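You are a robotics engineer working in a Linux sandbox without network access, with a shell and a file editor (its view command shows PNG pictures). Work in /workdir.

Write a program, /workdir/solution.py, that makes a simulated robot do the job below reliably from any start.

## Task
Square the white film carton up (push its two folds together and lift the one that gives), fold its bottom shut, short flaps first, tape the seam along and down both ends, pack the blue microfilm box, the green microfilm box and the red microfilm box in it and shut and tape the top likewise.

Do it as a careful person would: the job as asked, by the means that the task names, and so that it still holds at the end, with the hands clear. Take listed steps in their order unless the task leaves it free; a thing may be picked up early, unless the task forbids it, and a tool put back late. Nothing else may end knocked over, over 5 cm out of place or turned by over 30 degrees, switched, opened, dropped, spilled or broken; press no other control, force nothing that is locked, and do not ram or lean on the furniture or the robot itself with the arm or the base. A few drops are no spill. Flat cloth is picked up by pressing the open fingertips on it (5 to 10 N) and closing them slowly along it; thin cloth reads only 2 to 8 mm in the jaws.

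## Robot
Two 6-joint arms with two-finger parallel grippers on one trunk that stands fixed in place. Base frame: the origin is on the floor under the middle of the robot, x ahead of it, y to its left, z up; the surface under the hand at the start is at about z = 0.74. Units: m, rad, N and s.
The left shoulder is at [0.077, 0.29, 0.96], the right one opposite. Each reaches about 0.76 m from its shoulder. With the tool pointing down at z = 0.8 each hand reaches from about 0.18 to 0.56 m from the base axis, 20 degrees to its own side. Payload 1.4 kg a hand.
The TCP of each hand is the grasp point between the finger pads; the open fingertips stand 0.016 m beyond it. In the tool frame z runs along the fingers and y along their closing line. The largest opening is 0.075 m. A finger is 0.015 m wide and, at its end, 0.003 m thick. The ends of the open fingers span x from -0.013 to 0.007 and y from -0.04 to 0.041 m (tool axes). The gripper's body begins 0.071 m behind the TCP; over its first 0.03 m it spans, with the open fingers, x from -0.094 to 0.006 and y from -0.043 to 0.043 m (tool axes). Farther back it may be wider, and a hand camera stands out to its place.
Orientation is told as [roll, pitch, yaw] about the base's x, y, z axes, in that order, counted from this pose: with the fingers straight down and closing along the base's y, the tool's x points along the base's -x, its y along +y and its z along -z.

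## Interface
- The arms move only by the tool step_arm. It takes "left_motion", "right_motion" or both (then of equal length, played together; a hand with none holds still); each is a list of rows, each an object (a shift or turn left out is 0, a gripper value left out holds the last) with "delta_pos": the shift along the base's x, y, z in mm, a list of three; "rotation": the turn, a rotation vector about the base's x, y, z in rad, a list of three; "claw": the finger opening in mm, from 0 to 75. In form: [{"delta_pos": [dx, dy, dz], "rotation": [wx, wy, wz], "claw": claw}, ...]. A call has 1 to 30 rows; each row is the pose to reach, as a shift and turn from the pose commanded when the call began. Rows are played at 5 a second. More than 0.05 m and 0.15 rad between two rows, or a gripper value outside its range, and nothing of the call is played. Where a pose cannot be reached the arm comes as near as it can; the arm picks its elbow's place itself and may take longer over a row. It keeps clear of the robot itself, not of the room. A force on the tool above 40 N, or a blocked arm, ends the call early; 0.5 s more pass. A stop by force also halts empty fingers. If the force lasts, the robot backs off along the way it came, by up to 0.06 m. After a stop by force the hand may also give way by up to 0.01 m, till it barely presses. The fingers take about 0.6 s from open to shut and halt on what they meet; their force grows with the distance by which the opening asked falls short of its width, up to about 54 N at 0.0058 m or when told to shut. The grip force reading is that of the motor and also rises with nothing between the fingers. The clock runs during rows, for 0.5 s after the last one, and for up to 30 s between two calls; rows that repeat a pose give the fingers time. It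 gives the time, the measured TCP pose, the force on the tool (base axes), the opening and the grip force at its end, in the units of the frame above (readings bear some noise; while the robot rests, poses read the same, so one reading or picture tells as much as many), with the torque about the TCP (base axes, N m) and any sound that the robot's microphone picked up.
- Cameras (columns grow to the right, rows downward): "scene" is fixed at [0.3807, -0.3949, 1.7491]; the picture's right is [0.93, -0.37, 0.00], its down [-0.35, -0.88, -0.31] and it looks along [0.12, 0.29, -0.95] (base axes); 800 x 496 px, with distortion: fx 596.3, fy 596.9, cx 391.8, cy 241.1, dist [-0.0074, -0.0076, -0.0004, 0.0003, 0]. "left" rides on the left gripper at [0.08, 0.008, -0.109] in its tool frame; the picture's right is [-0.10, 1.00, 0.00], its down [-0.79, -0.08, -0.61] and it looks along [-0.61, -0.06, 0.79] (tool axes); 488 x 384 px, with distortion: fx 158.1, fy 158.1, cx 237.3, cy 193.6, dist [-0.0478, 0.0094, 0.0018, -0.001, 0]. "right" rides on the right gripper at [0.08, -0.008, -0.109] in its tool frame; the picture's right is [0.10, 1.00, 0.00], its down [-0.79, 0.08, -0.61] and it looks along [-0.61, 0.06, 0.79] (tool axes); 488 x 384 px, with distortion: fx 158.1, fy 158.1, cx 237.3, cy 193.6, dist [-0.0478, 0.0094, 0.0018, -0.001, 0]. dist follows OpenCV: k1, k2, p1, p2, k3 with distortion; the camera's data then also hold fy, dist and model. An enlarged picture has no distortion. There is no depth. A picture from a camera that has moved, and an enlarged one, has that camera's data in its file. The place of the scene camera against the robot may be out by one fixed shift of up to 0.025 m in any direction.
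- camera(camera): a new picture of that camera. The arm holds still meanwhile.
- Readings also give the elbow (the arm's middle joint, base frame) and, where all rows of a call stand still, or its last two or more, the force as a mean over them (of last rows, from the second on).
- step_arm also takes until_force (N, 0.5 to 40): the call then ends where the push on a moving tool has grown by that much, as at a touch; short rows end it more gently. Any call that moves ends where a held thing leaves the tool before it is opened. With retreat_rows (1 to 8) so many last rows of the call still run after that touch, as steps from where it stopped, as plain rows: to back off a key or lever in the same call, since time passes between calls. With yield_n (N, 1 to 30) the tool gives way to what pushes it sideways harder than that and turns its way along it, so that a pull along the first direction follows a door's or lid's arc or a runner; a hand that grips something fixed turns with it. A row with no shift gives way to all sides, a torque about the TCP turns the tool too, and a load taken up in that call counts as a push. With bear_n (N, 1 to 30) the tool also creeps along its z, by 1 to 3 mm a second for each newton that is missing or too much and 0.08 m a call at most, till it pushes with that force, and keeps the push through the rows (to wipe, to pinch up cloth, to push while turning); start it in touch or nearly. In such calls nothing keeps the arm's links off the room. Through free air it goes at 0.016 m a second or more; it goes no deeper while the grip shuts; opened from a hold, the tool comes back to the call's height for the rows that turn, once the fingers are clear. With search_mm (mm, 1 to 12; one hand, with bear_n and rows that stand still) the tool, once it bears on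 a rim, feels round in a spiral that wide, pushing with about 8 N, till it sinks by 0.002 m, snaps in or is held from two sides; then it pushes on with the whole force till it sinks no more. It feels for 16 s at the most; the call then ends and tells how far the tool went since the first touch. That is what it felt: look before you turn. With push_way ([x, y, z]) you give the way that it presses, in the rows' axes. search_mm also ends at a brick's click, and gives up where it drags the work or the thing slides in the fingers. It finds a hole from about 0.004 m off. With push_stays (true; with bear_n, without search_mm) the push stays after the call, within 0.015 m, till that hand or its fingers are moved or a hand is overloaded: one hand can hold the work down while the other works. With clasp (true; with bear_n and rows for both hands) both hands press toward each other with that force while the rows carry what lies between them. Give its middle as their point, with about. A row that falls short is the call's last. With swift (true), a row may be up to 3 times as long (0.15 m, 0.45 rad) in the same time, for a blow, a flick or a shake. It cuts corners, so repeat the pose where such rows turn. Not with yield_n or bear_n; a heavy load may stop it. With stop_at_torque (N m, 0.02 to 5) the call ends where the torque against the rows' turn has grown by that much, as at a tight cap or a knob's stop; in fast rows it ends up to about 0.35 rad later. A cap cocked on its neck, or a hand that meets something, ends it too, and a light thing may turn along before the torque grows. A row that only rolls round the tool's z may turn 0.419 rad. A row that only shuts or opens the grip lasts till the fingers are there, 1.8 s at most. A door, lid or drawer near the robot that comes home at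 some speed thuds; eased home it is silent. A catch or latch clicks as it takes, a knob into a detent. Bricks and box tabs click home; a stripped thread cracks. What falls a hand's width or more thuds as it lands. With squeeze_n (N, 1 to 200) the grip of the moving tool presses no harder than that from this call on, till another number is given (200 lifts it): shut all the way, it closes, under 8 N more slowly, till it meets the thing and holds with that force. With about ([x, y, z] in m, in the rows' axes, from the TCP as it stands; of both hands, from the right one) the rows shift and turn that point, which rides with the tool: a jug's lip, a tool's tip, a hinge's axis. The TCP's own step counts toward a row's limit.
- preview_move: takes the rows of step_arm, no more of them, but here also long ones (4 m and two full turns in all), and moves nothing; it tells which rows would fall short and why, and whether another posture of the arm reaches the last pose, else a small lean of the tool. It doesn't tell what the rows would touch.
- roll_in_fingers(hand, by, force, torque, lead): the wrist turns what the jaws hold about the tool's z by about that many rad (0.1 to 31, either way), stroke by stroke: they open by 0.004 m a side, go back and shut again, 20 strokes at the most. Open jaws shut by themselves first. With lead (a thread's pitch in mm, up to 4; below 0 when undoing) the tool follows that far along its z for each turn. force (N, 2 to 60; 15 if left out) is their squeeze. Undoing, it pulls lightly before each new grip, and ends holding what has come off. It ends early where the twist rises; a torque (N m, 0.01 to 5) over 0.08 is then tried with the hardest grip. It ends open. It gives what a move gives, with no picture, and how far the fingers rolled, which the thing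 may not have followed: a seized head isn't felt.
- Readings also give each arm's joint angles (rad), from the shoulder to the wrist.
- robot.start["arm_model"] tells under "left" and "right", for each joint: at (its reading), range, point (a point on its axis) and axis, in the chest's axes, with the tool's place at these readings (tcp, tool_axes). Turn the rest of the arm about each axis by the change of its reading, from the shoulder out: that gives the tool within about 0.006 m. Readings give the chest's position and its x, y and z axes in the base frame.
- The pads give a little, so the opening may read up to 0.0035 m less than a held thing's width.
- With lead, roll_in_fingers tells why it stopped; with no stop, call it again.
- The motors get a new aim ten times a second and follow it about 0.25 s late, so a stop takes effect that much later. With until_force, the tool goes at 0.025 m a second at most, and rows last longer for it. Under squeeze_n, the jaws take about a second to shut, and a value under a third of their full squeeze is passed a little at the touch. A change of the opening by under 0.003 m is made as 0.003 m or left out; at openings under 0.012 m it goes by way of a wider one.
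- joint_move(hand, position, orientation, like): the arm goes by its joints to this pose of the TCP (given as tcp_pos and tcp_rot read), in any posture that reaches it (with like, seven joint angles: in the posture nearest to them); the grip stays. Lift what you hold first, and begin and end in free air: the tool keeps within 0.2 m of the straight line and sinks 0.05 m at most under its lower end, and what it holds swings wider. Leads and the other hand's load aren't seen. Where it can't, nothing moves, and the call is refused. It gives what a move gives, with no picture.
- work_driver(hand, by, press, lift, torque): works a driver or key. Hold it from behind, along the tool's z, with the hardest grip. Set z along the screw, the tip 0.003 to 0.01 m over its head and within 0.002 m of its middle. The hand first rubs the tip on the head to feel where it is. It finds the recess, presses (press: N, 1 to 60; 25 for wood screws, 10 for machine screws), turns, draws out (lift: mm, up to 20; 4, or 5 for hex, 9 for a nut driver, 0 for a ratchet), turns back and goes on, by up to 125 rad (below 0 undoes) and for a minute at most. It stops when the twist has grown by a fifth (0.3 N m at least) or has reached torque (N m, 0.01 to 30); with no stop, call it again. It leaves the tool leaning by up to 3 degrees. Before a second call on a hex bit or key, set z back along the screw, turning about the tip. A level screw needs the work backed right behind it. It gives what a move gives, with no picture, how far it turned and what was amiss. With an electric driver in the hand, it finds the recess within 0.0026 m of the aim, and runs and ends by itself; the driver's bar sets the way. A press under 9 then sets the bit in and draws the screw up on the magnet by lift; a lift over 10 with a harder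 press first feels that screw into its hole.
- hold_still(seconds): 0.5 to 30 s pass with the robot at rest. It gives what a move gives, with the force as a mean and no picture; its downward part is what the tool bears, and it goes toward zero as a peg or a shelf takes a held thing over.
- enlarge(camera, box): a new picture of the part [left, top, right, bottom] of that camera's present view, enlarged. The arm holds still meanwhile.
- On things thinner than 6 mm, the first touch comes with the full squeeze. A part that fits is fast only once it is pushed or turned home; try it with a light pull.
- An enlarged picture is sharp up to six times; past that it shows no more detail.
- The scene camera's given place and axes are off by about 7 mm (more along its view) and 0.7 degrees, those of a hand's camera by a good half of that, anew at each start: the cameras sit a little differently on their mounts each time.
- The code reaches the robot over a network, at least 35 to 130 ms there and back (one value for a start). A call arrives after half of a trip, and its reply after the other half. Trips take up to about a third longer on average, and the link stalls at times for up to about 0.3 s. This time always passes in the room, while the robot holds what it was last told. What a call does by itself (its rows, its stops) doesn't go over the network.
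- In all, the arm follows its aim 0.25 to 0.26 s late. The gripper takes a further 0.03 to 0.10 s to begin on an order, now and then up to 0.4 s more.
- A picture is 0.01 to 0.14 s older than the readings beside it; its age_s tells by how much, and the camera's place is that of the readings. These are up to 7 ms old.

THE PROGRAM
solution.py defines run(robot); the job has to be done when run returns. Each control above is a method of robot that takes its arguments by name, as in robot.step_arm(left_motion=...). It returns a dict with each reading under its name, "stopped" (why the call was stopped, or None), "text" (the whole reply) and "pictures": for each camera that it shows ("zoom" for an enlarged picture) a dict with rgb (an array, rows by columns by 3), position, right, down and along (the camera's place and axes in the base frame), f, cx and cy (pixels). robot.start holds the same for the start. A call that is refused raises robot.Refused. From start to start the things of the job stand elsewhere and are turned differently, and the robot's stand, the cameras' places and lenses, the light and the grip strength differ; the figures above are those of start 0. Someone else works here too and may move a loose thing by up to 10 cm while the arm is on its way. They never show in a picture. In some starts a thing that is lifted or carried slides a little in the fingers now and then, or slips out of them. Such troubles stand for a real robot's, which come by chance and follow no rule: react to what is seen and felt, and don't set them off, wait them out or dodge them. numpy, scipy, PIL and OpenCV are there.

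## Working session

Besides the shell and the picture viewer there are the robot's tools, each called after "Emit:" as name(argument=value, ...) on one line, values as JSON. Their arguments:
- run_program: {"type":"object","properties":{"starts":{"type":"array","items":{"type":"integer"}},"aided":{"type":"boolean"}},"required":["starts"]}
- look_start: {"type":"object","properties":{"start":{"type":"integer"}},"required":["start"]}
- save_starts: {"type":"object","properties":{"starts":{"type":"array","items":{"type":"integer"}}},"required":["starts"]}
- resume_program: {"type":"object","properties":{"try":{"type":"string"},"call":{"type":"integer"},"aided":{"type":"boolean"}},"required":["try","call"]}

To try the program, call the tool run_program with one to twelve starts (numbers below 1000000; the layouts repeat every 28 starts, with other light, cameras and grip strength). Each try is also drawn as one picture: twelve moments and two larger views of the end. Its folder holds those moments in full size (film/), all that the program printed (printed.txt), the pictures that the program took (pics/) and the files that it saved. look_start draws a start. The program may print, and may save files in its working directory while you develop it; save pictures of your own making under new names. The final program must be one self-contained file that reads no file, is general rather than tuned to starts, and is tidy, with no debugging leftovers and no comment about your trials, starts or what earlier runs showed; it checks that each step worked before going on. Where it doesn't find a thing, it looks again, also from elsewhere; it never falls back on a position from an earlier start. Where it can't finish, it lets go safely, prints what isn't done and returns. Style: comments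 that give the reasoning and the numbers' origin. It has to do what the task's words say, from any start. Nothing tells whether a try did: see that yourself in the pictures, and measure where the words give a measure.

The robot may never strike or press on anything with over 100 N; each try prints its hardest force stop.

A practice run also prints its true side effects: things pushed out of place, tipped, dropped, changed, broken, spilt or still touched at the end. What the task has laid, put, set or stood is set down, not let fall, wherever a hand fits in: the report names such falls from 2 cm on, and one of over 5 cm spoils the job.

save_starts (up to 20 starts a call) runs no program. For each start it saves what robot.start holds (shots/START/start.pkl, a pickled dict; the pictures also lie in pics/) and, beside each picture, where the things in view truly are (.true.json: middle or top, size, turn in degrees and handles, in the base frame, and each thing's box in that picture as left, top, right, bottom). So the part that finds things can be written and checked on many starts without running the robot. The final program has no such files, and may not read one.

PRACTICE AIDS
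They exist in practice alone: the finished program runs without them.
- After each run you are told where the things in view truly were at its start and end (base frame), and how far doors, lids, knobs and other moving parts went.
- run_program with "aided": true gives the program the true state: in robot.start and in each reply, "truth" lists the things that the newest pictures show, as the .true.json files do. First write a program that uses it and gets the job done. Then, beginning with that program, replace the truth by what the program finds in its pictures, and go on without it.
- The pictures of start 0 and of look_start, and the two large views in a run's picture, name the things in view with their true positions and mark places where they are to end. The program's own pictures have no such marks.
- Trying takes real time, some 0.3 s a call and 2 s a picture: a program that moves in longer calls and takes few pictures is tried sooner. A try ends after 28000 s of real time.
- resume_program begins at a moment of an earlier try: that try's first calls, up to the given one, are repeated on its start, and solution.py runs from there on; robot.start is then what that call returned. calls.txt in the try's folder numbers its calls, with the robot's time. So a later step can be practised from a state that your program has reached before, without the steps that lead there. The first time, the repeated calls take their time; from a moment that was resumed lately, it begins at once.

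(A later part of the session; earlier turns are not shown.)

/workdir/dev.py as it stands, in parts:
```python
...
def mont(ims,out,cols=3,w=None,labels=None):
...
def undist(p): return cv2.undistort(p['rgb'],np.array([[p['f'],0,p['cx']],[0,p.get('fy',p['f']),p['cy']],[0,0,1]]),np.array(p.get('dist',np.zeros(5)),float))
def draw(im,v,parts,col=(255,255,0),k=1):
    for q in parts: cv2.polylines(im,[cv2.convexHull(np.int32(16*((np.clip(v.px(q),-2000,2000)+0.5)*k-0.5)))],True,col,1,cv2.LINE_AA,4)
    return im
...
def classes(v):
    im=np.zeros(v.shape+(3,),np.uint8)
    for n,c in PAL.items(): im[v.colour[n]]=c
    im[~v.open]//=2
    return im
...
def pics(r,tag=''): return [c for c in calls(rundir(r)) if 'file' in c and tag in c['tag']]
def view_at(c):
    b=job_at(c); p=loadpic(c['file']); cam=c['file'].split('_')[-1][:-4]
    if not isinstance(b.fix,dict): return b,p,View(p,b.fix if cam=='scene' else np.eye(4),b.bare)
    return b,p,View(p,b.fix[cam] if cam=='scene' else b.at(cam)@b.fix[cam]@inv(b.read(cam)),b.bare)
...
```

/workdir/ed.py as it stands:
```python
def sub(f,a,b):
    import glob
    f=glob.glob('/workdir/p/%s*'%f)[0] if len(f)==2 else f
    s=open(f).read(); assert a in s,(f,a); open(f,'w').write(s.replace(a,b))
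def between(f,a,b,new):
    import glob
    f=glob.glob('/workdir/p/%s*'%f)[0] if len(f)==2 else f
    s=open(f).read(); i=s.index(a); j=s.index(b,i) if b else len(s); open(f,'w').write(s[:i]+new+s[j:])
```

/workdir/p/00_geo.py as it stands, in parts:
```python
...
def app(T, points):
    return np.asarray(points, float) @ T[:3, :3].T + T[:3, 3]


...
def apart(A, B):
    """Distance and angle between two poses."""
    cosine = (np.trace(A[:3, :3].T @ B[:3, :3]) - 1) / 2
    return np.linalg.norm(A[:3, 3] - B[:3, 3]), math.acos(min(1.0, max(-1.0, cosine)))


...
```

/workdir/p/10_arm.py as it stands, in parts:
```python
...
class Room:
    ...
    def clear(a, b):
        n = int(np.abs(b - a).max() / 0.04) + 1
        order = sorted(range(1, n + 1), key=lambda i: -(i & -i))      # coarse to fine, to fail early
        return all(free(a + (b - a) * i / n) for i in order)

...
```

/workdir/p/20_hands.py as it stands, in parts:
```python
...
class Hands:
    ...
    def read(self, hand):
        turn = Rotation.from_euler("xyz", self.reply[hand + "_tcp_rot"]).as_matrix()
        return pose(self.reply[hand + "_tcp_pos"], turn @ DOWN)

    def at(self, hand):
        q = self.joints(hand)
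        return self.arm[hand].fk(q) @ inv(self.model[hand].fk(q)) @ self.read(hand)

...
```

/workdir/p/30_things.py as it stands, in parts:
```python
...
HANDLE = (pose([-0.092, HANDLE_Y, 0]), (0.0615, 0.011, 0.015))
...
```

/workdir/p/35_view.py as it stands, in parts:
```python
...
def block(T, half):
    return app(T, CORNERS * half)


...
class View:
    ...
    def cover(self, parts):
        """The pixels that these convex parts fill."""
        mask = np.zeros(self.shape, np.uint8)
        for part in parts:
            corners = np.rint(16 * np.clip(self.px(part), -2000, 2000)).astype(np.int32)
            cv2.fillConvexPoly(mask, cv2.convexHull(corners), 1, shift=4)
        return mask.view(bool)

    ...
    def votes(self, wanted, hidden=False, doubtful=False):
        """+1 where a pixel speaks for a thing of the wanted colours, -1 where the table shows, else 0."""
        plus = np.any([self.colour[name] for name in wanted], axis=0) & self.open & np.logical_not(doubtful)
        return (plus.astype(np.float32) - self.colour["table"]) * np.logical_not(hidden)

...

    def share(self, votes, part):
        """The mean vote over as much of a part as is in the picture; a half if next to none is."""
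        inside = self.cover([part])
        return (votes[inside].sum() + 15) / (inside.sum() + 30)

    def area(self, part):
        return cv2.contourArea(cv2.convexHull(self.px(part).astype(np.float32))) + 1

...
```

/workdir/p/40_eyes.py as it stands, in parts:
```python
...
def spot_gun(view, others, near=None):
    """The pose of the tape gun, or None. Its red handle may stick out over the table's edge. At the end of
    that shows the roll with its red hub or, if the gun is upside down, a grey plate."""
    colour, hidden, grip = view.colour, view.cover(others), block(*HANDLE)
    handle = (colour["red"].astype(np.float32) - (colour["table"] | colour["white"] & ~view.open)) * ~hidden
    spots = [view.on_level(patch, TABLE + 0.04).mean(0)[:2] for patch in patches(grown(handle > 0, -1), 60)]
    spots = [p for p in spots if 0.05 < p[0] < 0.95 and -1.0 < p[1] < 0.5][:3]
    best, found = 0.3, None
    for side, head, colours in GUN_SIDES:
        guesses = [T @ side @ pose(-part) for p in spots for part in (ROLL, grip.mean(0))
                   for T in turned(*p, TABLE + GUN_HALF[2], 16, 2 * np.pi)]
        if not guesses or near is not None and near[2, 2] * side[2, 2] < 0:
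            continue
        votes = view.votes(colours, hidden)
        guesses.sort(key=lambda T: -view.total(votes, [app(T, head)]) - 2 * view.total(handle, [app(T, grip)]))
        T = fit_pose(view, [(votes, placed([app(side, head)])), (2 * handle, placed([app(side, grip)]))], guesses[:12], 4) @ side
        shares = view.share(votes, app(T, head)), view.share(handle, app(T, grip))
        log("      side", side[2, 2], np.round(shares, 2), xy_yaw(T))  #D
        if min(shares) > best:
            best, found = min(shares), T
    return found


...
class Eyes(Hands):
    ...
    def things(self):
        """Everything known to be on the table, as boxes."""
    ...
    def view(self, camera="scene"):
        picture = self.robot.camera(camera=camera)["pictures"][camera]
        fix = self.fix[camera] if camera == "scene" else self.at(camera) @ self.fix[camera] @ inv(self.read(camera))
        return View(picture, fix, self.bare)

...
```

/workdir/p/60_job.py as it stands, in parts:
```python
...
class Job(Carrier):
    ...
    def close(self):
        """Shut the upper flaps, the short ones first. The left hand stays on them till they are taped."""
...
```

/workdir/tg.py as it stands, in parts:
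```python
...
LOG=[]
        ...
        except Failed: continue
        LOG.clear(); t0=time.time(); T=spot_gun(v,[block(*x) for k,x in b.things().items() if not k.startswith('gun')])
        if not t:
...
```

```bash
cd /workdir && cat p/30_things.py; cat mk.py; cat lg.sh sm.sh
```

```text
# ---------------------------------------------------------------- the things of the job
# Sizes are those of the job's own things, measured once from enlarged pictures.

TABLE = 0.74
LONG, WIDE, CARD = 0.12, 0.085, 0.0035     # half length and width between the inner faces; thickness
WALL, END_WALL, FLAP = 0.058, 0.0545, 0.085    # half heights of the long and short walls; flap length
OPEN, SHUT = (0, 0, 0, 0), (90, 90, 90, 90)    # flap angles: near, left, far, right
SPRUNG = 42                                # where a long flap that has been shut springs back to
BOX = np.array([0.049, 0.02, 0.049])       # half sizes of a microfilm box
COLOURS = ("blue", "green", "red")
FLAT = 2.0                                 # degrees between the walls of the flat carton
JAWS_OPEN = 0.072
FORK = 0.04
STRADDLE = 0.05                            # the opening with which one hand holds both long flaps down


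@dataclass
class Carton:
    """The carton at a place on the table: x away from the robot, y along its length to the left.
    Lying, the place is under its lower long wall and the upper flaps face the robot."""
    place: np.ndarray
    standing: bool = False
    square: float = 90.0                   # angle between a long and a short wall
    upper: tuple = OPEN
    lower: tuple = OPEN
    taped: bool = False                    # whether tape holds the upper flaps down

    def middle(self):
        """The frame in the middle of the tube, z toward the upper flaps."""
        if self.standing:
            return self.place @ pose(EZ * (WALL + (FLAP if self.lower == OPEN else CARD)))
        a = rad(self.square)
        return self.place @ pose([0, -WIDE * math.cos(a), WIDE * math.sin(a) + CARD], rot(EY, -np.pi / 2))

    def top(self):
        """The frame in the middle of the opening, at the height of the long flaps' creases."""
        return self.middle() @ pose(EZ * WALL)

    def plates(self):
        """Walls and flaps as boxes: a pose and half sizes each."""
        a, middle, plates = rad(self.square), self.middle(), {}
        across = WIDE * np.array([math.sin(a), -math.cos(a), 0])
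        corners = [-across - LONG * EY, -across + LONG * EY, across + LONG * EY, across - LONG * EY]
        for i in range(4):
            p, q = corners[i], corners[(i + 1) % 4]
            along, half, height = unit(q - p), np.linalg.norm(q - p) / 2, (WALL, END_WALL)[i % 2]
            out = np.cross(EZ, along)
            plates["wall %d" % i] = (middle @ pose((p + q + out * CARD) / 2, axes(out, along)),
                                     [half, height, CARD / 2])
            for end, angles in ((1, self.upper), (-1, self.lower)):
                c, s = math.cos(rad(angles[i])), math.sin(rad(angles[i]))
                way, face = end * EZ * c - out * s, out * c + end * EZ * s
                centre = (p + q + way * FLAP + face * CARD) / 2 + end * EZ * height
                plates["flap %d %d" % (i, end)] = (middle @ pose(centre, axes(face, along)),
                                                   [half, FLAP / 2, CARD / 2])
        return plates


# The tape gun's frame, as it lies: x from the handle to the roller, z up. The tape leaves toward +y.
ROLLER, ROLLER_R = np.array([0.141, -0.05, 0.0]), 0.0125
ROLL, ROLL_R = np.array([0.034, 0.0075, 0.0]), 0.055
HANDLE_Y, GUN_HALF = -0.017, np.array([0.154, 0.063, 0.029])
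UPSIDE_DOWN = pose(np.zeros(3), np.diag([1.0, -1.0, -1.0]))
HEAD = (pose([0.066, 0, 0]), (0.088, *GUN_HALF[1:]))
HANDLE = (pose([-0.092, HANDLE_Y, 0]), (0.0615, 0.011, 0.015))
GUN_BALLS = np.array([(x, HANDLE_Y, 0, 0.016) for x in np.linspace(-0.14, -0.03, 6)]
                     + [(*(ROLL + 0.03 * rot(EZ, a)[:, 0]), 0.029) for a in np.arange(8) * np.pi / 4]
                     + [(x, y, z, 0.0125) for x, y in ((0.141, -0.05), (0.137, -0.03), (0.11, -0.028))
                        for z in (-0.016, 0.016)])
BOX_BALLS = np.array([(x, 0, z, 0.02) for x in np.linspace(-0.032, 0.032, 3) for z in np.linspace(-0.029, 0.029, 3)])


@dataclass(frozen=True)
class Kind:
    """What is needed to find, grip and carry a loose thing."""
    title: str
    hand: str
    lookouts: list                         # where that hand looks for it; None is the scene camera
    blocks: list                           # its shape as an obstacle
    balls: np.ndarray                      # and as a load
    width: float                           # in the jaws
    squeeze: float
    weight: float
    middle: tuple = (0, 0, 0)


KINDS = {colour: Kind(colour + " box", "left", [None, (0.36, 0.22, 1.0), (0.42, 0.04, 1.02), (0.4, 0.4, 1.0)],
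                      [(np.eye(4), BOX)], BOX_BALLS, 0.04, 20, 1.5) for colour in COLOURS}
KINDS["gun"] = Kind("tape gun", "right", [None, (0.42, -0.5, 0.96), (0.4, -0.62, 0.96), (0.32, -0.42, 1.0), (0.25, -0.66, 1.0)],
                    [HEAD, HANDLE], GUN_BALLS, 0.022, 200, 4.3, (0.02, 0, 0))


def leaning(side, lean, pitch=0.0, turn=0.0):
    """Fingers down and closing along x, the wrist leaning toward the side's end (+1 left) and back toward
    the robot by pitch, all turned about the vertical. The camera is on the left. Angles in degrees."""
    down = [0, -side * math.sin(rad(lean)), -math.cos(rad(lean))]
    return rot(EZ, rad(turn)) @ rot(EY, -rad(pitch)) @ axes(down, EY)


def on_flap(out, crease, angle, r):
    """A point on a flap's outer face, r from its crease, with the flap's direction and outward normal."""
    c, s = math.cos(rad(angle)), math.sin(rad(angle))
    way, face = EZ * c - out * s, out * c + EZ * s
    return crease + way * r + face * CARD, way, face


def fork(side, angle):
    """Jaws open by FORK astride a short flap, with the pad of the outer finger on it."""
    point, _, _ = on_flap(side * EY, side * EY * LONG - EZ * CARD, angle, 0.062)
    lean = np.interp(angle, [0, 55], [0, 18])
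    return tip_pose(point, rot(EX, -side * rad(lean)) @ rot(EY, -rad(43)) @ DOWN, TIP + side * EY * FORK / 2)


def creaser(side, angle):
    """Shut fingertips on the middle of a short flap. The left hand has its slanted side toward the flap,
    so it must lean farther to stay clear of it."""
    point, _, face = on_flap(side * EY, side * EY * LONG - EZ * CARD, angle, 0.06)
    lean = np.interp(angle, [0, 105], [58, 34] if side > 0 else [42, 20])
    return tip_pose(point + 0.0015 * face, leaning(side, lean, 15 if side > 0 else 25))


def presser(height):
    """The right gripper with its slanted side level, which is long enough to lie on both short flaps."""
    z = rot(EZ, rad(2)) @ rot(EX, -rad(49.5)) @ EY
    return tip_pose([-0.034, 0.066, height], axes(z, EZ), (-0.006, 0, 0.016))


def flap_grip(side):
    """Jaws on the left or right short flap, in the frame of the carton's middle. So high up, the arms only
    reach with their wrists well back."""
    return pose([-0.012, side * (LONG + CARD / 2), END_WALL + FLAP - 0.01], rot(EY, -rad(43)) @ DOWN)


def edge_grip(slant, bend=0.0):
    """The left jaws on the free edge of the far long flap, in the frame of the carton's middle. They point
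    to the right, slant degrees from square to that edge, and bend the flap outward."""
    R = axes(-EZ * math.cos(rad(slant)) - EY * math.sin(rad(slant)), -EZ)
    return pose([WIDE + CARD / 2, 0.02, WALL + FLAP - 0.014], rot(EY, rad(bend)) @ R)


def long_grip(side, angle):
    """The left jaws round the left edge of the far (+1) or near long flap. They point nearly along its
    crease, so that folding it is mostly a roll of the wrist."""
    point, way, face = on_flap(side * EX, side * EX * WIDE, angle, 0.052)
    slant = rad(70 if side > 0 else 80)
    return pose(point - face * CARD / 2 + EY * 0.103, axes(-way * math.cos(slant) - EY * math.sin(slant), -way))


def anchor(angle, lift=0.0):
    """The right fingertips on the far flap, as upright as the wrist allows, so that their pads bite."""
    point, _, face = on_flap(EX, EX * WIDE, angle, 0.055)
    return tip_pose(point + face * lift - EY * 0.075, leaning(-1, 11, 10))


def holder(angle, lift=0.0):
    """The left hand, open by STRADDLE, with its near fingertip on the near flap. When that is shut, the
    other fingertip is on the far flap."""
    point, _, face = on_flap(-EX, -EX * WIDE, angle, WIDE - 0.018)
    R = leaning(1, 36, np.interp(angle, [0, 90], [15, 0]), 22)
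    return tip_pose(point + face * lift + EY * 0.078, R, TIP - np.sign(R[0, 1]) * EY * (STRADDLE / 2 + 0.001))


def steadier(lift=0.0):
    """The shut left fingertips on the lid. Of all poses this keeps the left arm farthest above the right
    one, while that leads the gun down the left end wall."""
    heading = rot(EZ, rad(-42))
    R = axes(heading @ rot(EY, -rad(32)) @ -EZ, -heading[:, 0]) @ rot(EZ, rad(-26))
    return tip_pose([-0.018, 0.062, CARD + lift], R)


def clasp(side, slant, turn):
    """A shut hand's tips at the origin, on an end wall; a slant of 90 degrees is square to it. Only the
    pads bite, and they only touch within 30 degrees of that. The hand is rolled by turn, top away."""
    z = rot(EY, rad(25)) @ [math.cos(rad(slant)), -side * math.sin(rad(slant)), 0]
    return tip_pose(np.zeros(3), axes(z, -side * EY) @ rot(EZ, -side * rad(turn)), (0.005, 0, 0.016))


def gun_grip(flip, x, lean=0, tilt=0):
    """The tool in the gun's frame, from above on the handle; flip 1 has the camera toward the roller.
    With a lean the wrist stays back toward the handle's end. A tilt turns it about the handle."""
    return backed(pose([x, HANDLE_Y, 0], rot(EX, rad(tilt)) @ rot(EY, -rad(lean)) @ axes(-EZ, flip * EX)), -0.008)


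def box_grip(flip, x=0.0, lean=0, tilt=0, depth=0.014):
    """The tool in a box's frame (x along it, z up), on its two large faces and depth below its top."""
    return pose([x, 0, BOX[2] - depth], rot(EX, rad(tilt)) @ rot(EY, -rad(lean)) @ axes(-EZ, flip * EX))


def gun_at(y, z, lean):
    """The gun's pose with its roller over the seam, the handle leaning to the left by lean degrees."""
    return tip_pose([0, y, z], axes(-EX, -rot(EX, -rad(lean)) @ EZ), ROLLER)
# usage: mk.py [final] [files...]   dev build unless 'final'; RES="run step" resumes
import sys,glob,os,pickle,base64,zlib,py_compile
a=sys.argv[1:]; os.chdir('/workdir')
src=''.join(open(f).read() for f in sorted(glob.glob('p/*.py')))
if a[:1]==['final']:
    src=''.join(l for l in src.splitlines(True) if not l.rstrip().endswith('#D'))
else:
    src+=open('d/spy.py').read()
    res={}
    for item in filter(None,os.environ.get('RES','').split(';')):
        r,k=item.split(); d=glob.glob('runs/%s*'%r)[0]
        S=[]
        try:
            f=open(d+'/steps.pkl','rb')
            while 1: S.append(pickle.load(f))
        except (EOFError,OSError): pass
        if k[0]=='t':
            f=open(d+'/calls.pkl','rb'); C=[]
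            try:
                while 1: C.append(pickle.load(f))
            except EOFError: pass
            for c in C: tt=c['t']=c['reply'].get('time_s') or tt
            c=min((c for c in C if c['belief']),key=lambda c:abs(c['t']-float(k[1:])))
            s=dict(step=-1,name=c['tag'],t=c['t'],snapshot=c['belief'],start=pickle.load(open(d+'/start.pk','rb')))
        else: s=[s for s in S if s['step']==int(k)][0]
        calls=[l.split() for l in open(d+'/calls.txt')]
        n,t=max((int(c[0]),float(c[1])) for c in calls if c[0].isdigit() and float(c[1])<=s['t']+0.051 and c[3] in('step_arm','hold_still'))
        print('resume',os.path.basename(d),'call',n,s['name'],s['t'],t); res[t]=base64.b64encode(zlib.compress(pickle.dumps(s)))
    src+='\nRESUME = %r\nOPT = %s\n'%(res,os.environ.get('OPT','{}'))
    src+=''.join(open(f).read() for f in a or ['d/run.py'])
open('solution.py','w').write(src); py_compile.compile('solution.py',doraise=True)
# usage: lg.sh [run-prefix] [from-pattern]
if [ -z "$1" ]; then p=$(ls -d /workdir/runs/* | tail -1 | cut -d_ -f1); else p=/workdir/runs/$1; fi
for d in $p*; do echo "##### $(basename $d)"; if [ -n "$2" ]; then sed -n "/$2/,\$p" $d/log.txt; else cat $d/log.txt; fi | grep -v '^  File\|^    [a-z]*\.[a-z_]*(\|\^\^\|~~\|Traceback\|^    raise\|^    ok = \|^$' | cut -c1-260; done
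# summary of runs: sm.sh from-number
for d in /workdir/runs/*; do n=$(basename $d | cut -d_ -f1); if [ $n -ge $1 ] && [ $n -le ${2:-999} ]; then echo "##### $(basename $d) $(grep '^==' $d/log.txt | tail -1)"; grep -B0 'TROUBLE\|STOP\|Failed\|Error\|thud\|of reach' $d/log.txt | grep -v '^    raise' | cut -c1-200 | head -${N:-12}; fi; done
```

```bash
cd /workdir && python3 - <<'E'
from ed import *
sub('35','''    def share(self, votes, part):
        """The mean vote over as much of a part as is in the picture; a half if next to none is."""
        inside = self.cover([part])
        return (votes[inside].sum() + 15) / (inside.sum() + 30)
''','''    def share(self, votes, part, unseen=0.0):
        """The mean vote over a part; as much of it as lies outside the picture counts as `unseen`."""
        inside = self.cover([part])
        seen = min(inside.sum() / self.area(part), 1.0)
        return seen * votes[inside].sum() / max(inside.sum(), 1) + (1 - seen) * unseen
''')
sub('40','''    best, found = 0.3, None
    for side''','''    # A gun that is looked for must show as a whole. One that is known to be near may be seen from too close.
    (best, unseen), found = (0.5, 0.0) if near is None else (0.3, 0.4), None
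    for side''')
sub('40','view.share(votes, app(T, head)), view.share(handle, app(T, grip))','view.share(votes, app(T, head), unseen), view.share(handle, app(T, grip), unseen)')
E
cat dev.py | head -60; ls runs | tail -30
```

```text
import json,pickle,glob,os,sys,time,itertools
from PIL import Image
for f in sorted(glob.glob('/workdir/p/*.py')): exec(compile(open(f).read(),f,'exec'))
if os.path.exists('/workdir/v/a.jpg'): os.remove('/workdir/v/a.jpg')
np.set_printoptions(precision=3, suppress=True, linewidth=220)
def loadpic(path):
    path=path.replace('.png','')
    p=json.load(open(path+'.json')); p['rgb']=np.array(Image.open(path+'.png').convert('RGB')); return p
def start(s): return pickle.load(open(f'/workdir/shots/{s}/start.pkl','rb'))
def last(n=0): return sorted(glob.glob('/workdir/runs/*'),key=os.path.getmtime)[-1-n]
def mont(ims,out,cols=3,w=None,labels=None):
    ims=[np.array(Image.open(i).convert('RGB')) if isinstance(i,str) else i for i in ims]
    w=w or ims[0].shape[1]
    ims=[cv2.resize(i,(w,int(i.shape[0]*w/i.shape[1])),interpolation=cv2.INTER_AREA if w<i.shape[1] else cv2.INTER_CUBIC) for i in ims]
    h=max(i.shape[0] for i in ims); R=(len(ims)+cols-1)//cols
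    W=np.zeros((R*h,cols*w,3),np.uint8)
    for k,i in enumerate(ims):
        if i.ndim==2: i=np.dstack([i]*3)
        i=i.copy()
        if labels: cv2.putText(i,str(labels[k]),(3,14),0,0.5,(255,255,0),1)
        W[k//cols*h:k//cols*h+i.shape[0],k%cols*w:k%cols*w+w]=i
    Image.fromarray(W).save('/workdir/v/'+out,quality=90)
S6=start(6); A={h:Arm(S6,h) for h in HANDS}
def calls(d):
    """all logged calls of a run folder, pictures lazily attached as ['file']"""
    f=open(d+'/calls.pkl','rb'); L=[]
    try:
        while 1: L.append(pickle.load(f))
    except Exception: pass
    F=sorted([p for p in glob.glob(d+'/pics/*.png') if int(os.path.basename(p).split('_')[0])],key=lambda p:int(os.path.basename(p).split('_')[0]))
    C=[c for c in L if c['name'] in ('camera','enlarge')]
    for c,p in zip(C[::-1],F[::-1]): c['file']=p
    T={}; R={}
    for c in L:
        R={**R,**c['reply']}; c['reply']={**R,'truth':c['reply'].get('truth',[])}
        T=dict(T); T.update({t['name'].replace('white film ',''):t for t in c['reply'].get('truth',[])}); c['truth']=T
    return L
def tool(r,h): return pose(r[h+'_tcp_pos'],Rotation.from_euler('xyz',r[h+'_tcp_rot']).as_matrix()@DOWN)
def undist(p): return cv2.undistort(p['rgb'],np.array([[p['f'],0,p['cx']],[0,p.get('fy',p['f']),p['cy']],[0,0,1]]),np.array(p.get('dist',np.zeros(5)),float))
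def draw(im,v,parts,col=(255,255,0),k=1):
    for q in parts: cv2.polylines(im,[cv2.convexHull(np.int32(16*((np.clip(v.px(q),-2000,2000)+0.5)*k-0.5)))],True,col,1,cv2.LINE_AA,4)
    return im
PAL={'table':(60,110,160),'white':(255,255,255),'blue':(0,0,255),'green':(0,255,0),'red':(255,0,0),'orange':(255,160,0)}
def classes(v):
    im=np.zeros(v.shape+(3,),np.uint8)
    for n,c in PAL.items(): im[v.colour[n]]=c
    im[~v.open]//=2
    return im
def log(*a): print(*a)
def job_at(c,s=6):
    class R: pass
    r=R(); r.start=pickle.load(open(c['file'].split('/pics')[0]+'/start.pk','rb')) if 'file' in c else start(s); b=Job(r); b.reply=c['reply']
    for k,v in pickle.loads(c['belief']).items(): setattr(b,k,Carton(**v[1]) if isinstance(v,tuple) and len(v)==2 and isinstance(v[0],str) and v[0]=='Carton' else v)
    if hasattr(b,'zeros'):
        for h in HANDS: b.arm[h].at=b.model[h].at-b.zeros[h]
    return b
def rundir(r): return sorted(glob.glob('/workdir/runs/%s*'%r))[0]
def pics(r,tag=''): return [c for c in calls(rundir(r)) if 'file' in c and tag in c['tag']]
def view_at(c):
    b=job_at(c); p=loadpic(c['file']); cam=c['file'].split('_')[-1][:-4]
078_start3
079_start3
080_start3
081_start3
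082_start3
083_start3
084_start3
085_start1
085_start2
085_start5
085_start6
086_start1
086_start2
086_start5
086_start6
087_start1
087_start2
087_start5
087_start6
088_start101
088_start102
088_start103
088_start104
088_start105
088_start106
088_start113
088_start114
089_start6
090_start114
091_start114
```

```bash
cd /workdir && (OMP_NUM_THREADS=1 python3 tg.py 091 088_start114 088_start102 > /tmp/tg1.txt 2>&1 & OMP_NUM_THREADS=1 python3 tg.py 088_start105 088_start113 088_start103 > /tmp/tg2.txt 2>&1; wait); cat /tmp/tg1.txt /tmp/tg2.txt | cut -c1-150 | head -120
```

```text
091 right 548 29.0 0 -> None [[0.49, 0.85], [-0.0, 0.46]] 0.1s
091 right 564 154.0 0 -> None [[0.16, 0.91], [0.0, 0.33]] 0.1s
091 scene 570 154.0 0 -> ([1.0, 8.0], 0, 1) [[0.9, 0.88], [0.75, -0.09]] 0.1s
091 scene 607 FALSE [ 0.558 -0.5   -0.453] -1.0 [[0.24, 0.42], [0.99, 0.84]]
091 right 612 -26.0 175 -> ([2.0, 4.0], -1, -1) [[0.14, 0.48], [0.99, 0.9]] 0.2s
091 right 614 -26.0 175 -> None [[0.3, 0.0], [0.0, 0.22]] 0.1s
091 right 617 -26.0 176 -> ([1.0, 6.0], -2, -1) [[-0.02, 0.51], [0.99, 0.87]] 0.2s
091 right 619 -27.0 175 -> None [] 0.0s
091 scene 619 -27.0 175 -> ([5.0, 6.0], 0, -1) [[0.22, 0.45], [0.99, 0.85]] 0.2s
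091 right 622 -27.0 176 -> ([3.0, 3.0], 0, -1) [[0.09, 0.47], [0.97, 0.91]] 0.2s
114 scene 102 -17.0 0 -> ([18.0, 1.0], 0, 1) [[0.72, 0.85], [-0.09, 0.84]] 0.2s
114 right 102 -17.0 0 -> None [[0.41, 0.81], [-0.07, 0.62]] 0.2s
114 scene 106 FALSE [ 0.614 -0.622 -0.303] 1.0 [[0.72, 0.85], [-0.09, 0.84]]
114 right 131 -17.0 0 -> ([9.0, 5.0], 0, 1) [[0.58, 0.78], [0.04, 0.74]] 0.1s
114 right 135 -17.0 0 -> ([13.0, 1.0], -3, 1) [[0.81, 0.88], [-0.2, 0.83]] 0.2s
114 right 151 29.0 0 -> ([16.0, 4.0], -3, 1) [[0.65, 0.87], [0.0, 0.94]] 0.2s
114 scene 225 29.0 0 -> None [[0.51, 0.0], [0.0, 0.44]] 0.1s
114 scene 236 29.0 0 -> None [[0.51, 0.0], [-0.0, 0.43]] 0.1s
114 right 551 29.0 0 -> None [[0.82, 0.35], [0.0, 0.79]] 0.1s
114 right 553 29.0 0 -> ([3.0, 7.0], 2, 1) [[0.6, 0.87], [0.0, 0.88]] 0.1s
114 right 556 29.0 0 -> None [[0.88, 0.01], [0.0, 0.57]] 0.1s
102 scene 101 FALSE [ 0.475 -0.578  0.18 ] 1.0 [[0.85, 0.87], [-0.09, 0.86]]
102 scene 110 10.0 0 -> None [[0.0, 0.11], [-0.01, 0.28]] 0.2s
102 right 110 10.0 0 -> None [[0.42, 0.13], [0.01, 0.23]] 0.1s
102 scene 125 10.0 0 -> ([-0.0, 23.0], 1, 1) [[0.86, 0.87], [-0.06, 0.88]] 0.1s
102 right 141 10.0 0 -> ([-6.0, -5.0], 0, 1) [[0.71, 0.76], [0.0, 0.77]] 0.1s
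102 right 147 10.0 0 -> ([-14.0, -14.0], -4, 1) [[0.77, 0.9], [-0.06, 0.81]] 0.2s
102 right 160 31.0 0 -> ([-13.0, -8.0], -3, 1) [[0.74, 0.92], [0.0, 0.9]] 0.1s
102 scene 238 31.0 0 -> None [[0.87, 0.13], [-0.06, 0.61]] 0.1s
102 scene 248 31.0 0 -> ([-17.0, -3.0], 1, 1) [[0.61, 0.93], [0.57, 0.59]] 0.1s
102 scene 379 FALSE [ 0.36  -0.666  0.535] 1.0 [[0.88, 0.91], [0.0, 0.92]]
102 scene 692 FALSE [ 0.364 -0.666  0.563] 1.0 [[0.9, 0.92], [0.0, 0.92]]
102 scene 865 FALSE [ 0.364 -0.667  0.563] 1.0 [[0.89, 0.91], [0.0, 0.91]]
102 right 1074 35.0 0 -> None [[0.0, 0.67], [0.0, 0.68]] 0.2s
102 right 1077 35.0 0 -> ([-12.0, -7.0], 0, 1) [[0.8, 0.81], [-0.01, 0.79]] 0.1s
102 scene 1081 35.0 0 -> None [[0.87, 0.16], [0.23, 0.65]] 0.1s
102 right 1085 35.0 0 -> ([-17.0, -3.0], 1, 1) [[0.78, 0.94], [-0.04, 0.94]] 0.2s
102 right 1098 31.0 0 -> ([-12.0, -10.0], -4, 1) [[0.71, 0.88], [0.0, 0.91]] 0.2s
102 right 1106 31.0 0 -> None [[0.87, 0.47], [0.0, 0.76]] 0.1s
102 scene 1154 120.0 0 -> ([-16.0, -9.0], -1, 1) [[0.81, 0.76], [-0.18, 0.45]] 0.1s
102 right 1158 120.0 0 -> ([-16.0, -7.0], 0, 1) [[0.82, 0.68], [-0.33, 0.39]] 0.1s
102 scene 1158 120.0 0 -> ([-17.0, -8.0], -1, 1) [[0.78, 0.77], [-0.06, 0.72]] 0.1s
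102 right 1164 120.0 0 -> ([-17.0, -4.0], -1, 1) [[0.81, 0.65], [-0.22, 0.76]] 0.1s
105 scene 102 FALSE [ 0.375 -0.593  0.383] 1.0 [[0.85, 0.87], [-0.13, 0.86]]
105 scene 106 21.0 0 -> ([-21.0, 18.0], 1, 1) [[0.86, 0.88], [-0.13, 0.88]] 0.1s
105 right 106 21.0 0 -> ([2.0, -2.0], 2, 1) [[0.94, 0.76], [-0.09, 0.75]] 0.1s
105 scene 123 21.0 0 -> ([-21.0, 18.0], 1, 1) [[0.85, 0.88], [-0.14, 0.87]] 0.1s
105 right 123 21.0 0 -> None [[0.41, 0.52], [0.18, 1.0]] 0.1s
105 right 137 21.0 0 -> None [[0.38, 0.0], [0.0, 0.41]] 0.1s
105 right 160 21.0 0 -> None [[0.89, 0.27], [-0.01, 0.73]] 0.1s
105 right 166 21.0 0 -> ([-8.0, 3.0], 2, 1) [[0.86, 0.95], [-0.1, 0.95]] 0.1s
105 right 180 29.0 0 -> ([-3.0, -3.0], -3, 1) [[0.81, 0.92], [-0.15, 0.93]] 0.1s
105 scene 248 FALSE [ 0.367 -0.663  0.513] 1.0 [[0.86, 0.9], [-0.03, 0.77]]
105 scene 259 29.0 0 -> ([-1.0, 3.0], 0, 1) [[0.87, 0.91], [-0.03, 0.79]] 0.1s
105 scene 282 29.0 0 -> None [[0.86, 0.39], [-0.0, 0.68]] 0.1s
105 scene 364 FALSE [ 0.367 -0.663  0.503] 1.0 [[0.87, 0.9], [-0.03, 0.77]]
105 scene 402 FALSE [ 0.367 -0.663  0.513] 1.0 [[0.86, 0.9], [-0.03, 0.79]]
105 right 570 38.0 0 -> ([-6.0, 0.0], -1, 1) [[0.92, 0.73], [0.08, 0.71]] 0.1s
105 right 573 38.0 0 -> ([-6.0, 1.0], 1, 1) [[0.79, 0.92], [-0.0, 0.48]] 0.1s
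105 right 705 39.0 0 -> ([-7.0, -1.0], 1, 1) [[0.72, 0.93], [-0.0, 0.45]] 0.1s
105 scene 713 39.0 0 -> None [[0.45, 0.9], [0.88, 0.29]] 0.1s
105 right 858 40.0 0 -> ([-7.0, -2.0], 0, 1) [[0.67, 0.95], [-0.0, 0.43]] 0.1s
105 scene 867 40.0 0 -> None [[0.37, 0.9], [0.87, 0.2]] 0.1s
105 right 872 40.0 0 -> ([-10.0, 3.0], 2, 1) [[0.83, 0.94], [-0.05, 0.87]] 0.2s
113 scene 102 FALSE [ 0.589 -0.541  0.383] 1.0 [[0.76, 0.87], [0.05, 0.88]]
113 right 102 FALSE [ 0.632 -0.541  0.705] -1.0 [[0.46, 0.74], [0.87, 0.73]]
113 right 131 21.0 0 -> ([-5.0, 9.0], 2, 1) [[0.84, 0.78], [-0.14, 0.53]] 0.1s
113 right 137 21.0 0 -> ([-4.0, 11.0], 2, 1) [[0.68, 0.94], [-0.06, 0.94]] 0.2s
113 right 151 29.0 0 -> None [[0.0, 0.92], [-0.0, 0.92]] 0.2s
113 scene 240 29.0 0 -> ([-9.0, -2.0], 0, 1) [[0.61, 0.78], [-0.0, 0.78]] 0.1s
113 scene 249 29.0 0 -> None [[-0.02, 0.58], [-0.01, 0.59]] 0.1s
113 right 490 29.0 0 -> ([-8.0, 4.0], 2, 1) [[0.67, 0.85], [-0.0, 0.44]] 0.1s
113 right 648 32.0 0 -> ([-6.0, 5.0], 2, 1) [[0.71, 0.84], [-0.0, 0.45]] 0.1s
113 scene 648 32.0 0 -> ([-11.0, -2.0], 0, 1) [[0.63, 0.7], [-0.01, 0.73]] 0.1s
113 scene 652 32.0 0 -> None [] 0.0s
113 scene 834 FALSE [ 0.394 -0.68   0.56 ] 1.0 [[0.62, 0.94], [0.0, 0.9]]
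113 right 1130 34.0 0 -> ([-7.0, 4.0], 1, 1) [[0.63, 0.87], [-0.0, 0.44]] 0.1s
113 scene 1136 34.0 0 -> None [[0.0, 0.56], [0.0, 0.56]] 0.1s
103 scene 102 28.0 0 -> ([-4.0, 32.0], 3, 1) [[0.91, 0.51], [-0.02, 0.69]] 0.1s
103 right 102 28.0 0 -> None [] 0.0s
103 scene 107 FALSE [ 0.493 -0.531  0.513] 1.0 [[0.91, 0.52], [-0.02, 0.68]]
103 right 128 28.0 0 -> ([-8.0, 3.0], 4, 1) [[0.79, 0.87], [0.01, 0.84]] 0.1s
103 right 135 28.0 0 -> ([-2.0, -4.0], -2, 1) [[0.75, 0.94], [-0.21, 0.93]] 0.1s
103 right 149 30.0 0 -> ([-4.0, -3.0], -2, 1) [[0.78, 0.92], [0.0, 0.94]] 0.1s
103 right 157 30.0 0 -> None [[0.9, 0.42], [-0.01, 0.77]] 0.1s
103 scene 231 30.0 0 -> None [] 0.0s
103 scene 240 30.0 0 -> None [] 0.0s
103 right 651 32.0 0 -> ([-12.0, -4.0], 2, 1) [[0.79, 0.84], [-0.0, 0.45]] 0.1s
103 scene 658 32.0 0 -> None [] 0.0s
103 scene 843 35.0 0 -> None [] 0.0s
103 right 1410 29.0 0 -> ([-1.0, -5.0], -3, 1) [[0.74, 0.9], [-0.05, 0.89]] 0.2s
```

```bash
cd /workdir && python3 - <<'E'
from ed import *
sub('40','(0.5, 0.0) if near is None','(0.45, 0.0) if near is None')
s=open('tg.py').read()
s=s.replace("LOG.clear(); t0=time.time(); T=spot_gun(v,[block(*x) for k,x in b.things().items() if not k.startswith('gun')])",
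"near=b.loose.get('gun') if cam=='right' and 'gun' in b.loose and apart(b.at('right'),b.loose['gun'])[0]<0.16 else None\n        if os.environ.get('NEAR') and near is None: continue\n        LOG.clear(); t0=time.time(); T=spot_gun(v,[block(*x) for k,x in b.things().items() if not k.startswith('gun')],near)")
open('tg.py','w').write(s)
E
(NEAR=1 OMP_NUM_THREADS=1 python3 tg.py 091 088_start114 088_start102 088_start101 > /tmp/tg1.txt 2>&1 & NEAR=1 OMP_NUM_THREADS=1 python3 tg.py 088_start105 088_start113 088_start103 088_start106 > /tmp/tg2.txt 2>&1; wait); cat /tmp/tg1.txt /tmp/tg2.txt | cut -c1-110 | head -70
```

```text
091 right 548 29.0 0 -> ([3.0, 4.0], 2, 1) [[0.69, 0.85]] 0.1s
091 right 564 154.0 0 -> ([2.0, 5.0], 1, 1) [[0.5, 0.91]] 0.1s
114 right 135 -17.0 0 -> ([13.0, 1.0], -3, 1) [[0.81, 0.88]] 0.1s
114 right 151 29.0 0 -> ([16.0, 4.0], -3, 1) [[0.65, 0.87]] 0.1s
102 right 147 10.0 0 -> ([-14.0, -14.0], -4, 1) [[0.77, 0.9]] 0.1s
102 right 160 31.0 0 -> ([-13.0, -8.0], -3, 1) [[0.74, 0.92]] 0.1s
102 right 1074 35.0 0 -> ([-9.0, -13.0], -3, 1) [[0.4, 0.79]] 0.1s
102 right 1085 35.0 0 -> ([-17.0, -3.0], 1, 1) [[0.78, 0.94]] 0.1s
102 right 1098 31.0 0 -> ([-12.0, -10.0], -4, 1) [[0.71, 0.88]] 0.1s
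101 right 142 -2.0 0 -> ([11.0, 2.0], 2, 1) [[0.83, 0.91]] 0.1s
101 right 157 29.0 0 -> ([10.0, -4.0], -1, 1) [[0.8, 0.88]] 0.1s
105 right 166 21.0 0 -> ([-8.0, 3.0], 2, 1) [[0.86, 0.95]] 0.1s
105 right 180 29.0 0 -> ([-3.0, -3.0], -3, 1) [[0.81, 0.92]] 0.1s
105 right 573 38.0 0 -> ([-6.0, 1.0], 1, 1) [[0.87, 0.92]] 0.1s
105 right 705 39.0 0 -> ([-7.0, -1.0], 1, 1) [[0.83, 0.93]] 0.1s
105 right 858 40.0 0 -> ([-7.0, -2.0], 0, 1) [[0.8, 0.95]] 0.1s
105 right 872 40.0 0 -> ([-10.0, 3.0], 2, 1) [[0.83, 0.94]] 0.1s
113 right 137 21.0 0 -> ([-4.0, 11.0], 2, 1) [[0.68, 0.94]] 0.1s
113 right 151 29.0 0 -> ([-143.0, -114.0], -178, 1) [[0.32, 0.92]] 0.1s
113 right 490 29.0 0 -> ([-8.0, 4.0], 2, 1) [[0.8, 0.85]] 0.1s
113 right 648 32.0 0 -> ([-6.0, 5.0], 2, 1) [[0.83, 0.84]] 0.1s
113 right 1130 34.0 0 -> ([-7.0, 4.0], 1, 1) [[0.78, 0.87]] 0.1s
103 right 135 28.0 0 -> ([-2.0, -4.0], -2, 1) [[0.75, 0.94]] 0.1s
103 right 149 30.0 0 -> ([-4.0, -3.0], -2, 1) [[0.78, 0.92]] 0.1s
103 right 651 32.0 0 -> ([-12.0, -4.0], 2, 1) [[0.88, 0.84]] 0.1s
103 right 1410 29.0 0 -> ([-1.0, -5.0], -3, 1) [[0.74, 0.9]] 0.1s
106 right 148 32.0 0 -> ([15.0, 12.0], 7, 1) [[0.5, 0.88]] 0.1s
106 right 163 28.0 0 -> ([23.0, -7.0], 0, 1) [[0.45, 0.9]] 0.1s
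106 right 1255 32.0 0 -> ([11.0, 13.0], 7, 1) [[0.44, 0.86]] 0.1s
```

```bash
cd /workdir && cat dry.py && cat d/run.py
```

```text
# kinematic dry run with perfect perception: reach, clearance and planning for given layouts
exec(open('dev.py').read())
VERB=os.environ.get('V')
def log(*a):
    if VERB: print(*a)
class Refused(Exception): pass
class Fake:
    Refused=Refused
    def __init__(s,st):
        s.start=st; s.r={k:v for k,v in st.items() if k not in('pictures',)}; s.r.update(stopped=None,text=''); s.cmd={h:tool(st,h) for h in HANDS}; s.t=0; s.reset()
    def reset(s): s.m={h:(99,None) for h in HANDS}; s.g={}; s.aa=9
    def dev_gun(s,*a): pass
    def camera(s,**k): pass
    def hold_still(s,seconds): s.t+=seconds; return s.r
    def step_arm(s,**k):
        j=s.job; room=j.room(); M={h:k[h+'_motion'] for h in HANDS if h+'_motion' in k}; base=dict(s.cmd); s.r=dict(s.r)
        for i in range(len(next(iter(M.values())))):
            s.t+=0.2
            for h,rows in M.items():
                w=rows[i]; T=pose(base[h][:3,3]+np.array(w['delta_pos'])/1e3,cv2.Rodrigues(np.array(w['rotation']))[0]@base[h][:3,:3])
                d,a=apart(T,s.cmd[h]); assert d<0.05 and a<0.15,(d,a)
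                s.cmd[h]=T; q=A[h].ik(T,-0.5)
                if q is None: raise Failed('unreachable %s %s'%(h,T[:3,3]))
                mm=np.minimum(q-A[h].lo,A[h].hi-q); s.m[h]=min(s.m[h],(round(np.degrees(mm.min())),int(mm.argmin())+1))
                if 'claw' in w: s.r[h+'_width']=max(w['claw']/1e3,getattr(j,'_w',0) if 'squeeze_n' in k else 0)
                s.r[h+'_tcp_pos']=T[:3,3]; s.r[h+'_tcp_rot']=Rotation.from_matrix(T[:3,:3]@DOWN).as_euler('xyz'); s.r[h+'_joint angles']=np.insert(q,2,0)
                B=A[h].balls(q,gripper_balls(s.r[h+'_width'])); n=len(gripper_balls(0))
                keep=np.r_[gripper_balls(0)[:,2]<-0.06,np.ones(len(B)-n,bool)]
                for nme,g in zip(room.names,room.gaps(B[keep])): key=h[0]+':'+nme.split()[0]; s.g[key]=min(s.g.get(key,9),g)
            Bs=[A[h].balls(np.array(s.r[h+'_joint angles'])[JOINTS],gripper_balls(0.02)) for h in HANDS]; s.aa=min(s.aa,ball_gap(*Bs))
        s.t+=0.5; s.r['heard']=''; return s.r
class Dry(Job):
    def view(s,camera='scene'): return s
    def calibrate(s): pass
    def spot(s,name,camera,near=None): return near
    def find_carton(s,*shapes):
        if shapes: s.carton=shapes[0]
        s.step_aside(np.vstack(carton_parts(s.carton))); return s
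    def check_carton(s): pass
    def bear(s,hand,f): s.pressing.add(hand)
    def check_down(s,*a): pass
    def check_boxes(s,v): pass
    def survey(s): s.step_aside()
    def take(s,name,choose): s._w=KINDS[name].width; Job.take(s,name,choose); s._w=0
    def catch_up(s,e): pass
    def grip_flaps(s,*h): s.go(claw=dict.fromkeys(h,0.003))
    def pushing(s,hand,T,*a):
        P=Job.pushing(s,hand,T,*a); s.__dict__.setdefault('_c',[]).append((P,T)); s._c=s._c[-60:]; return P
    def at(s,hand):
        X=Job.at(s,hand)
        for P,T in s.__dict__.get('_c',[])[::-1]:
            if np.allclose(P,X,atol=1e-6): return T
        return X
    colour={'orange':np.ones((9,9),bool)}
    def px(s,p): return np.zeros((3,2))
    def measure_gun(s,*a): return 0.0
def _feel(s,point,out,start=0.016):
    for l in (start,-0.01): s.lead(s.aim(point,out,l))
def _lay(s,points,out,total):
    if total==5: points=points[:4]
    if total==15: points=[p for p in points if p[0]<0.115]
    for p in points: s.lead(s.aim(p,out,0,ROLLER_FORCE))
    return points[-1] if total!=18 else points[5]
Taper.feel=_feel; Taper.lay=_lay
def dev_roller(s): return ''
def spot(view,name,near=None): return near
LAY=pickle.load(open(os.environ.get('L','layouts0.pkl'),'rb'))
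def dry(n,first=0,last=99,quiet=False):
    L=LAY[n]; r=Fake(start(n)); j=Dry(r); r.job=j; j.calibrated=True; j.front,j.left_edge=float(os.environ.get('E',L['front'])),L['left']; j.leaflet=L['leaflet']; j.carton=Carton(L['carton'],square=FLAT); j.loose=dict(L['loose'])
    for k,(name,step) in enumerate(j.steps()):
        if k>last: break
        r.reset(); t=time.time(); err=''
        try: step()
        except Failed as e: err='FAILED '+str(e)
        g={k:round(v*1e3) for k,v in r.g.items() if v<0.012}
        if k>=first and (not quiet or err or g or min(m[0] for m in r.m.values())<3): print(n,k,name[:22],'t=%.0f cpu=%.1f'%(r.t,time.time()-t),*[r.m[h] for h in HANDS],'arms %.0f'%(r.aa*1e3),g,err)
        if err: return j
    return j
if __name__=='__main__':
    for n in sys.argv[1].split(',') if sys.argv[1]!='all' else sorted(LAY): dry(int(n),*map(int,sys.argv[2:]),quiet=bool(os.environ.get('Q')))
def truth_line(robot):
    T = robot.truth; o = ''
    if 'carton' in T:
        t = T['carton']; o += 'C %s yaw %s tilt %s' % (t['centre'], t['yaw'], t['tilt'])
        o += ''.join(' %s=%.0f' % (n.split()[1][:2] + n.split()[2][0], t['now']) for n, t in sorted(T.items()) if 'now' in t and abs(t['now']) > 2.5 and n not in ('carton back wall', 'carton right wall'))
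    for n, t in T.items():
        if 'box' in n or 'gun' in n: o += ' | %s %s %.0f%s' % (n[0] if 'box' in n else 'G', t['centre'], t['yaw'], ' TILT %s' % t['tilt'] if t['tilt'] else '')
    return o
def run(robot):
    first = 0
    resumed = robot.start['time_s'] > 1
    if resumed:
        rec = pickle.loads(zlib.decompress(base64.b64decode(RESUME[min(RESUME, key=lambda t: abs(t - robot.start['time_s']))]))); first = rec['step']
        robot.start = {**rec['start'], **robot.start, 'pictures': rec['start']['pictures']}
    robot = Spy(robot); job = Job(robot); robot.job = job
    start = {k: v for k, v in robot.start.items() if k not in ('pictures', 'text', 'truth')}
    start['pictures'] = {'scene': {'position': robot.start['pictures']['scene']['position']}}
    if resumed: restore(job, rec['snapshot'])
    first = OPT.get('first', first)
    exec(OPT.get('pre', ''))
    f = open('steps.pkl', 'wb')
    for k, (name, step) in enumerate(job.steps()):
        if k < first or k > OPT.get('until', 99): continue
        pickle.dump(dict(step=k, name=name, t=robot.t, snapshot=job.snapshot(), start=start), f); f.flush()
        robot.tag = name; log('== %d %s t=%.0f cpu=%.0f' % (k, name, robot.t, _time.process_time()))
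        try:
            ok = job.attempt(name, step) if OPT.get('retry') else (step(), True)[1]
        except Exception:
            log(traceback.format_exc()); ok = False; builtins.print('FAIL', k, name, traceback.format_exc().splitlines()[-1])
        log('   ', truth_line(robot))
        if not ok:
            for c in ('scene', 'left', 'right'): robot.camera(camera=c)
            break
    else:
        k = OPT.get('until', 98) + 1
        pickle.dump(dict(step=k, name='next', t=robot.t, snapshot=job.snapshot(), start=start), f); f.flush()
        builtins.print('ok t=%.0f' % robot.t)
```

```bash
cd /workdir && grep -n "def close_to" -A4 p/00_geo.py && cat > /tmp/c.py <<'E'
exec(open('/workdir/dev.py').read())
ims=[]
for r,t in (('088_start113',151),('088_start106',163),('088_start102',1074)):
    c=min((c for c in pics(r) if 'right' in c['file'].split('/')[-1]),key=lambda c:abs(c['t']-t))
    b,p,v=view_at(c); im=undist(p); T=b.loose['gun']
    draw(im,v,[app(T,GUN_SIDES[0][1]),app(T,block(*HANDLE))]); ims+=[im,classes(v)]
mont(ims,'a.jpg',cols=2,w=400)
E
python3 /tmp/c.py
```

```text
87:def close_to(A, B, distance, degrees):
88-    return np.less(apart(A, B), (distance, rad(degrees))).all()
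89-
90-
91-def wrap(angle, period=2 * np.pi):
```

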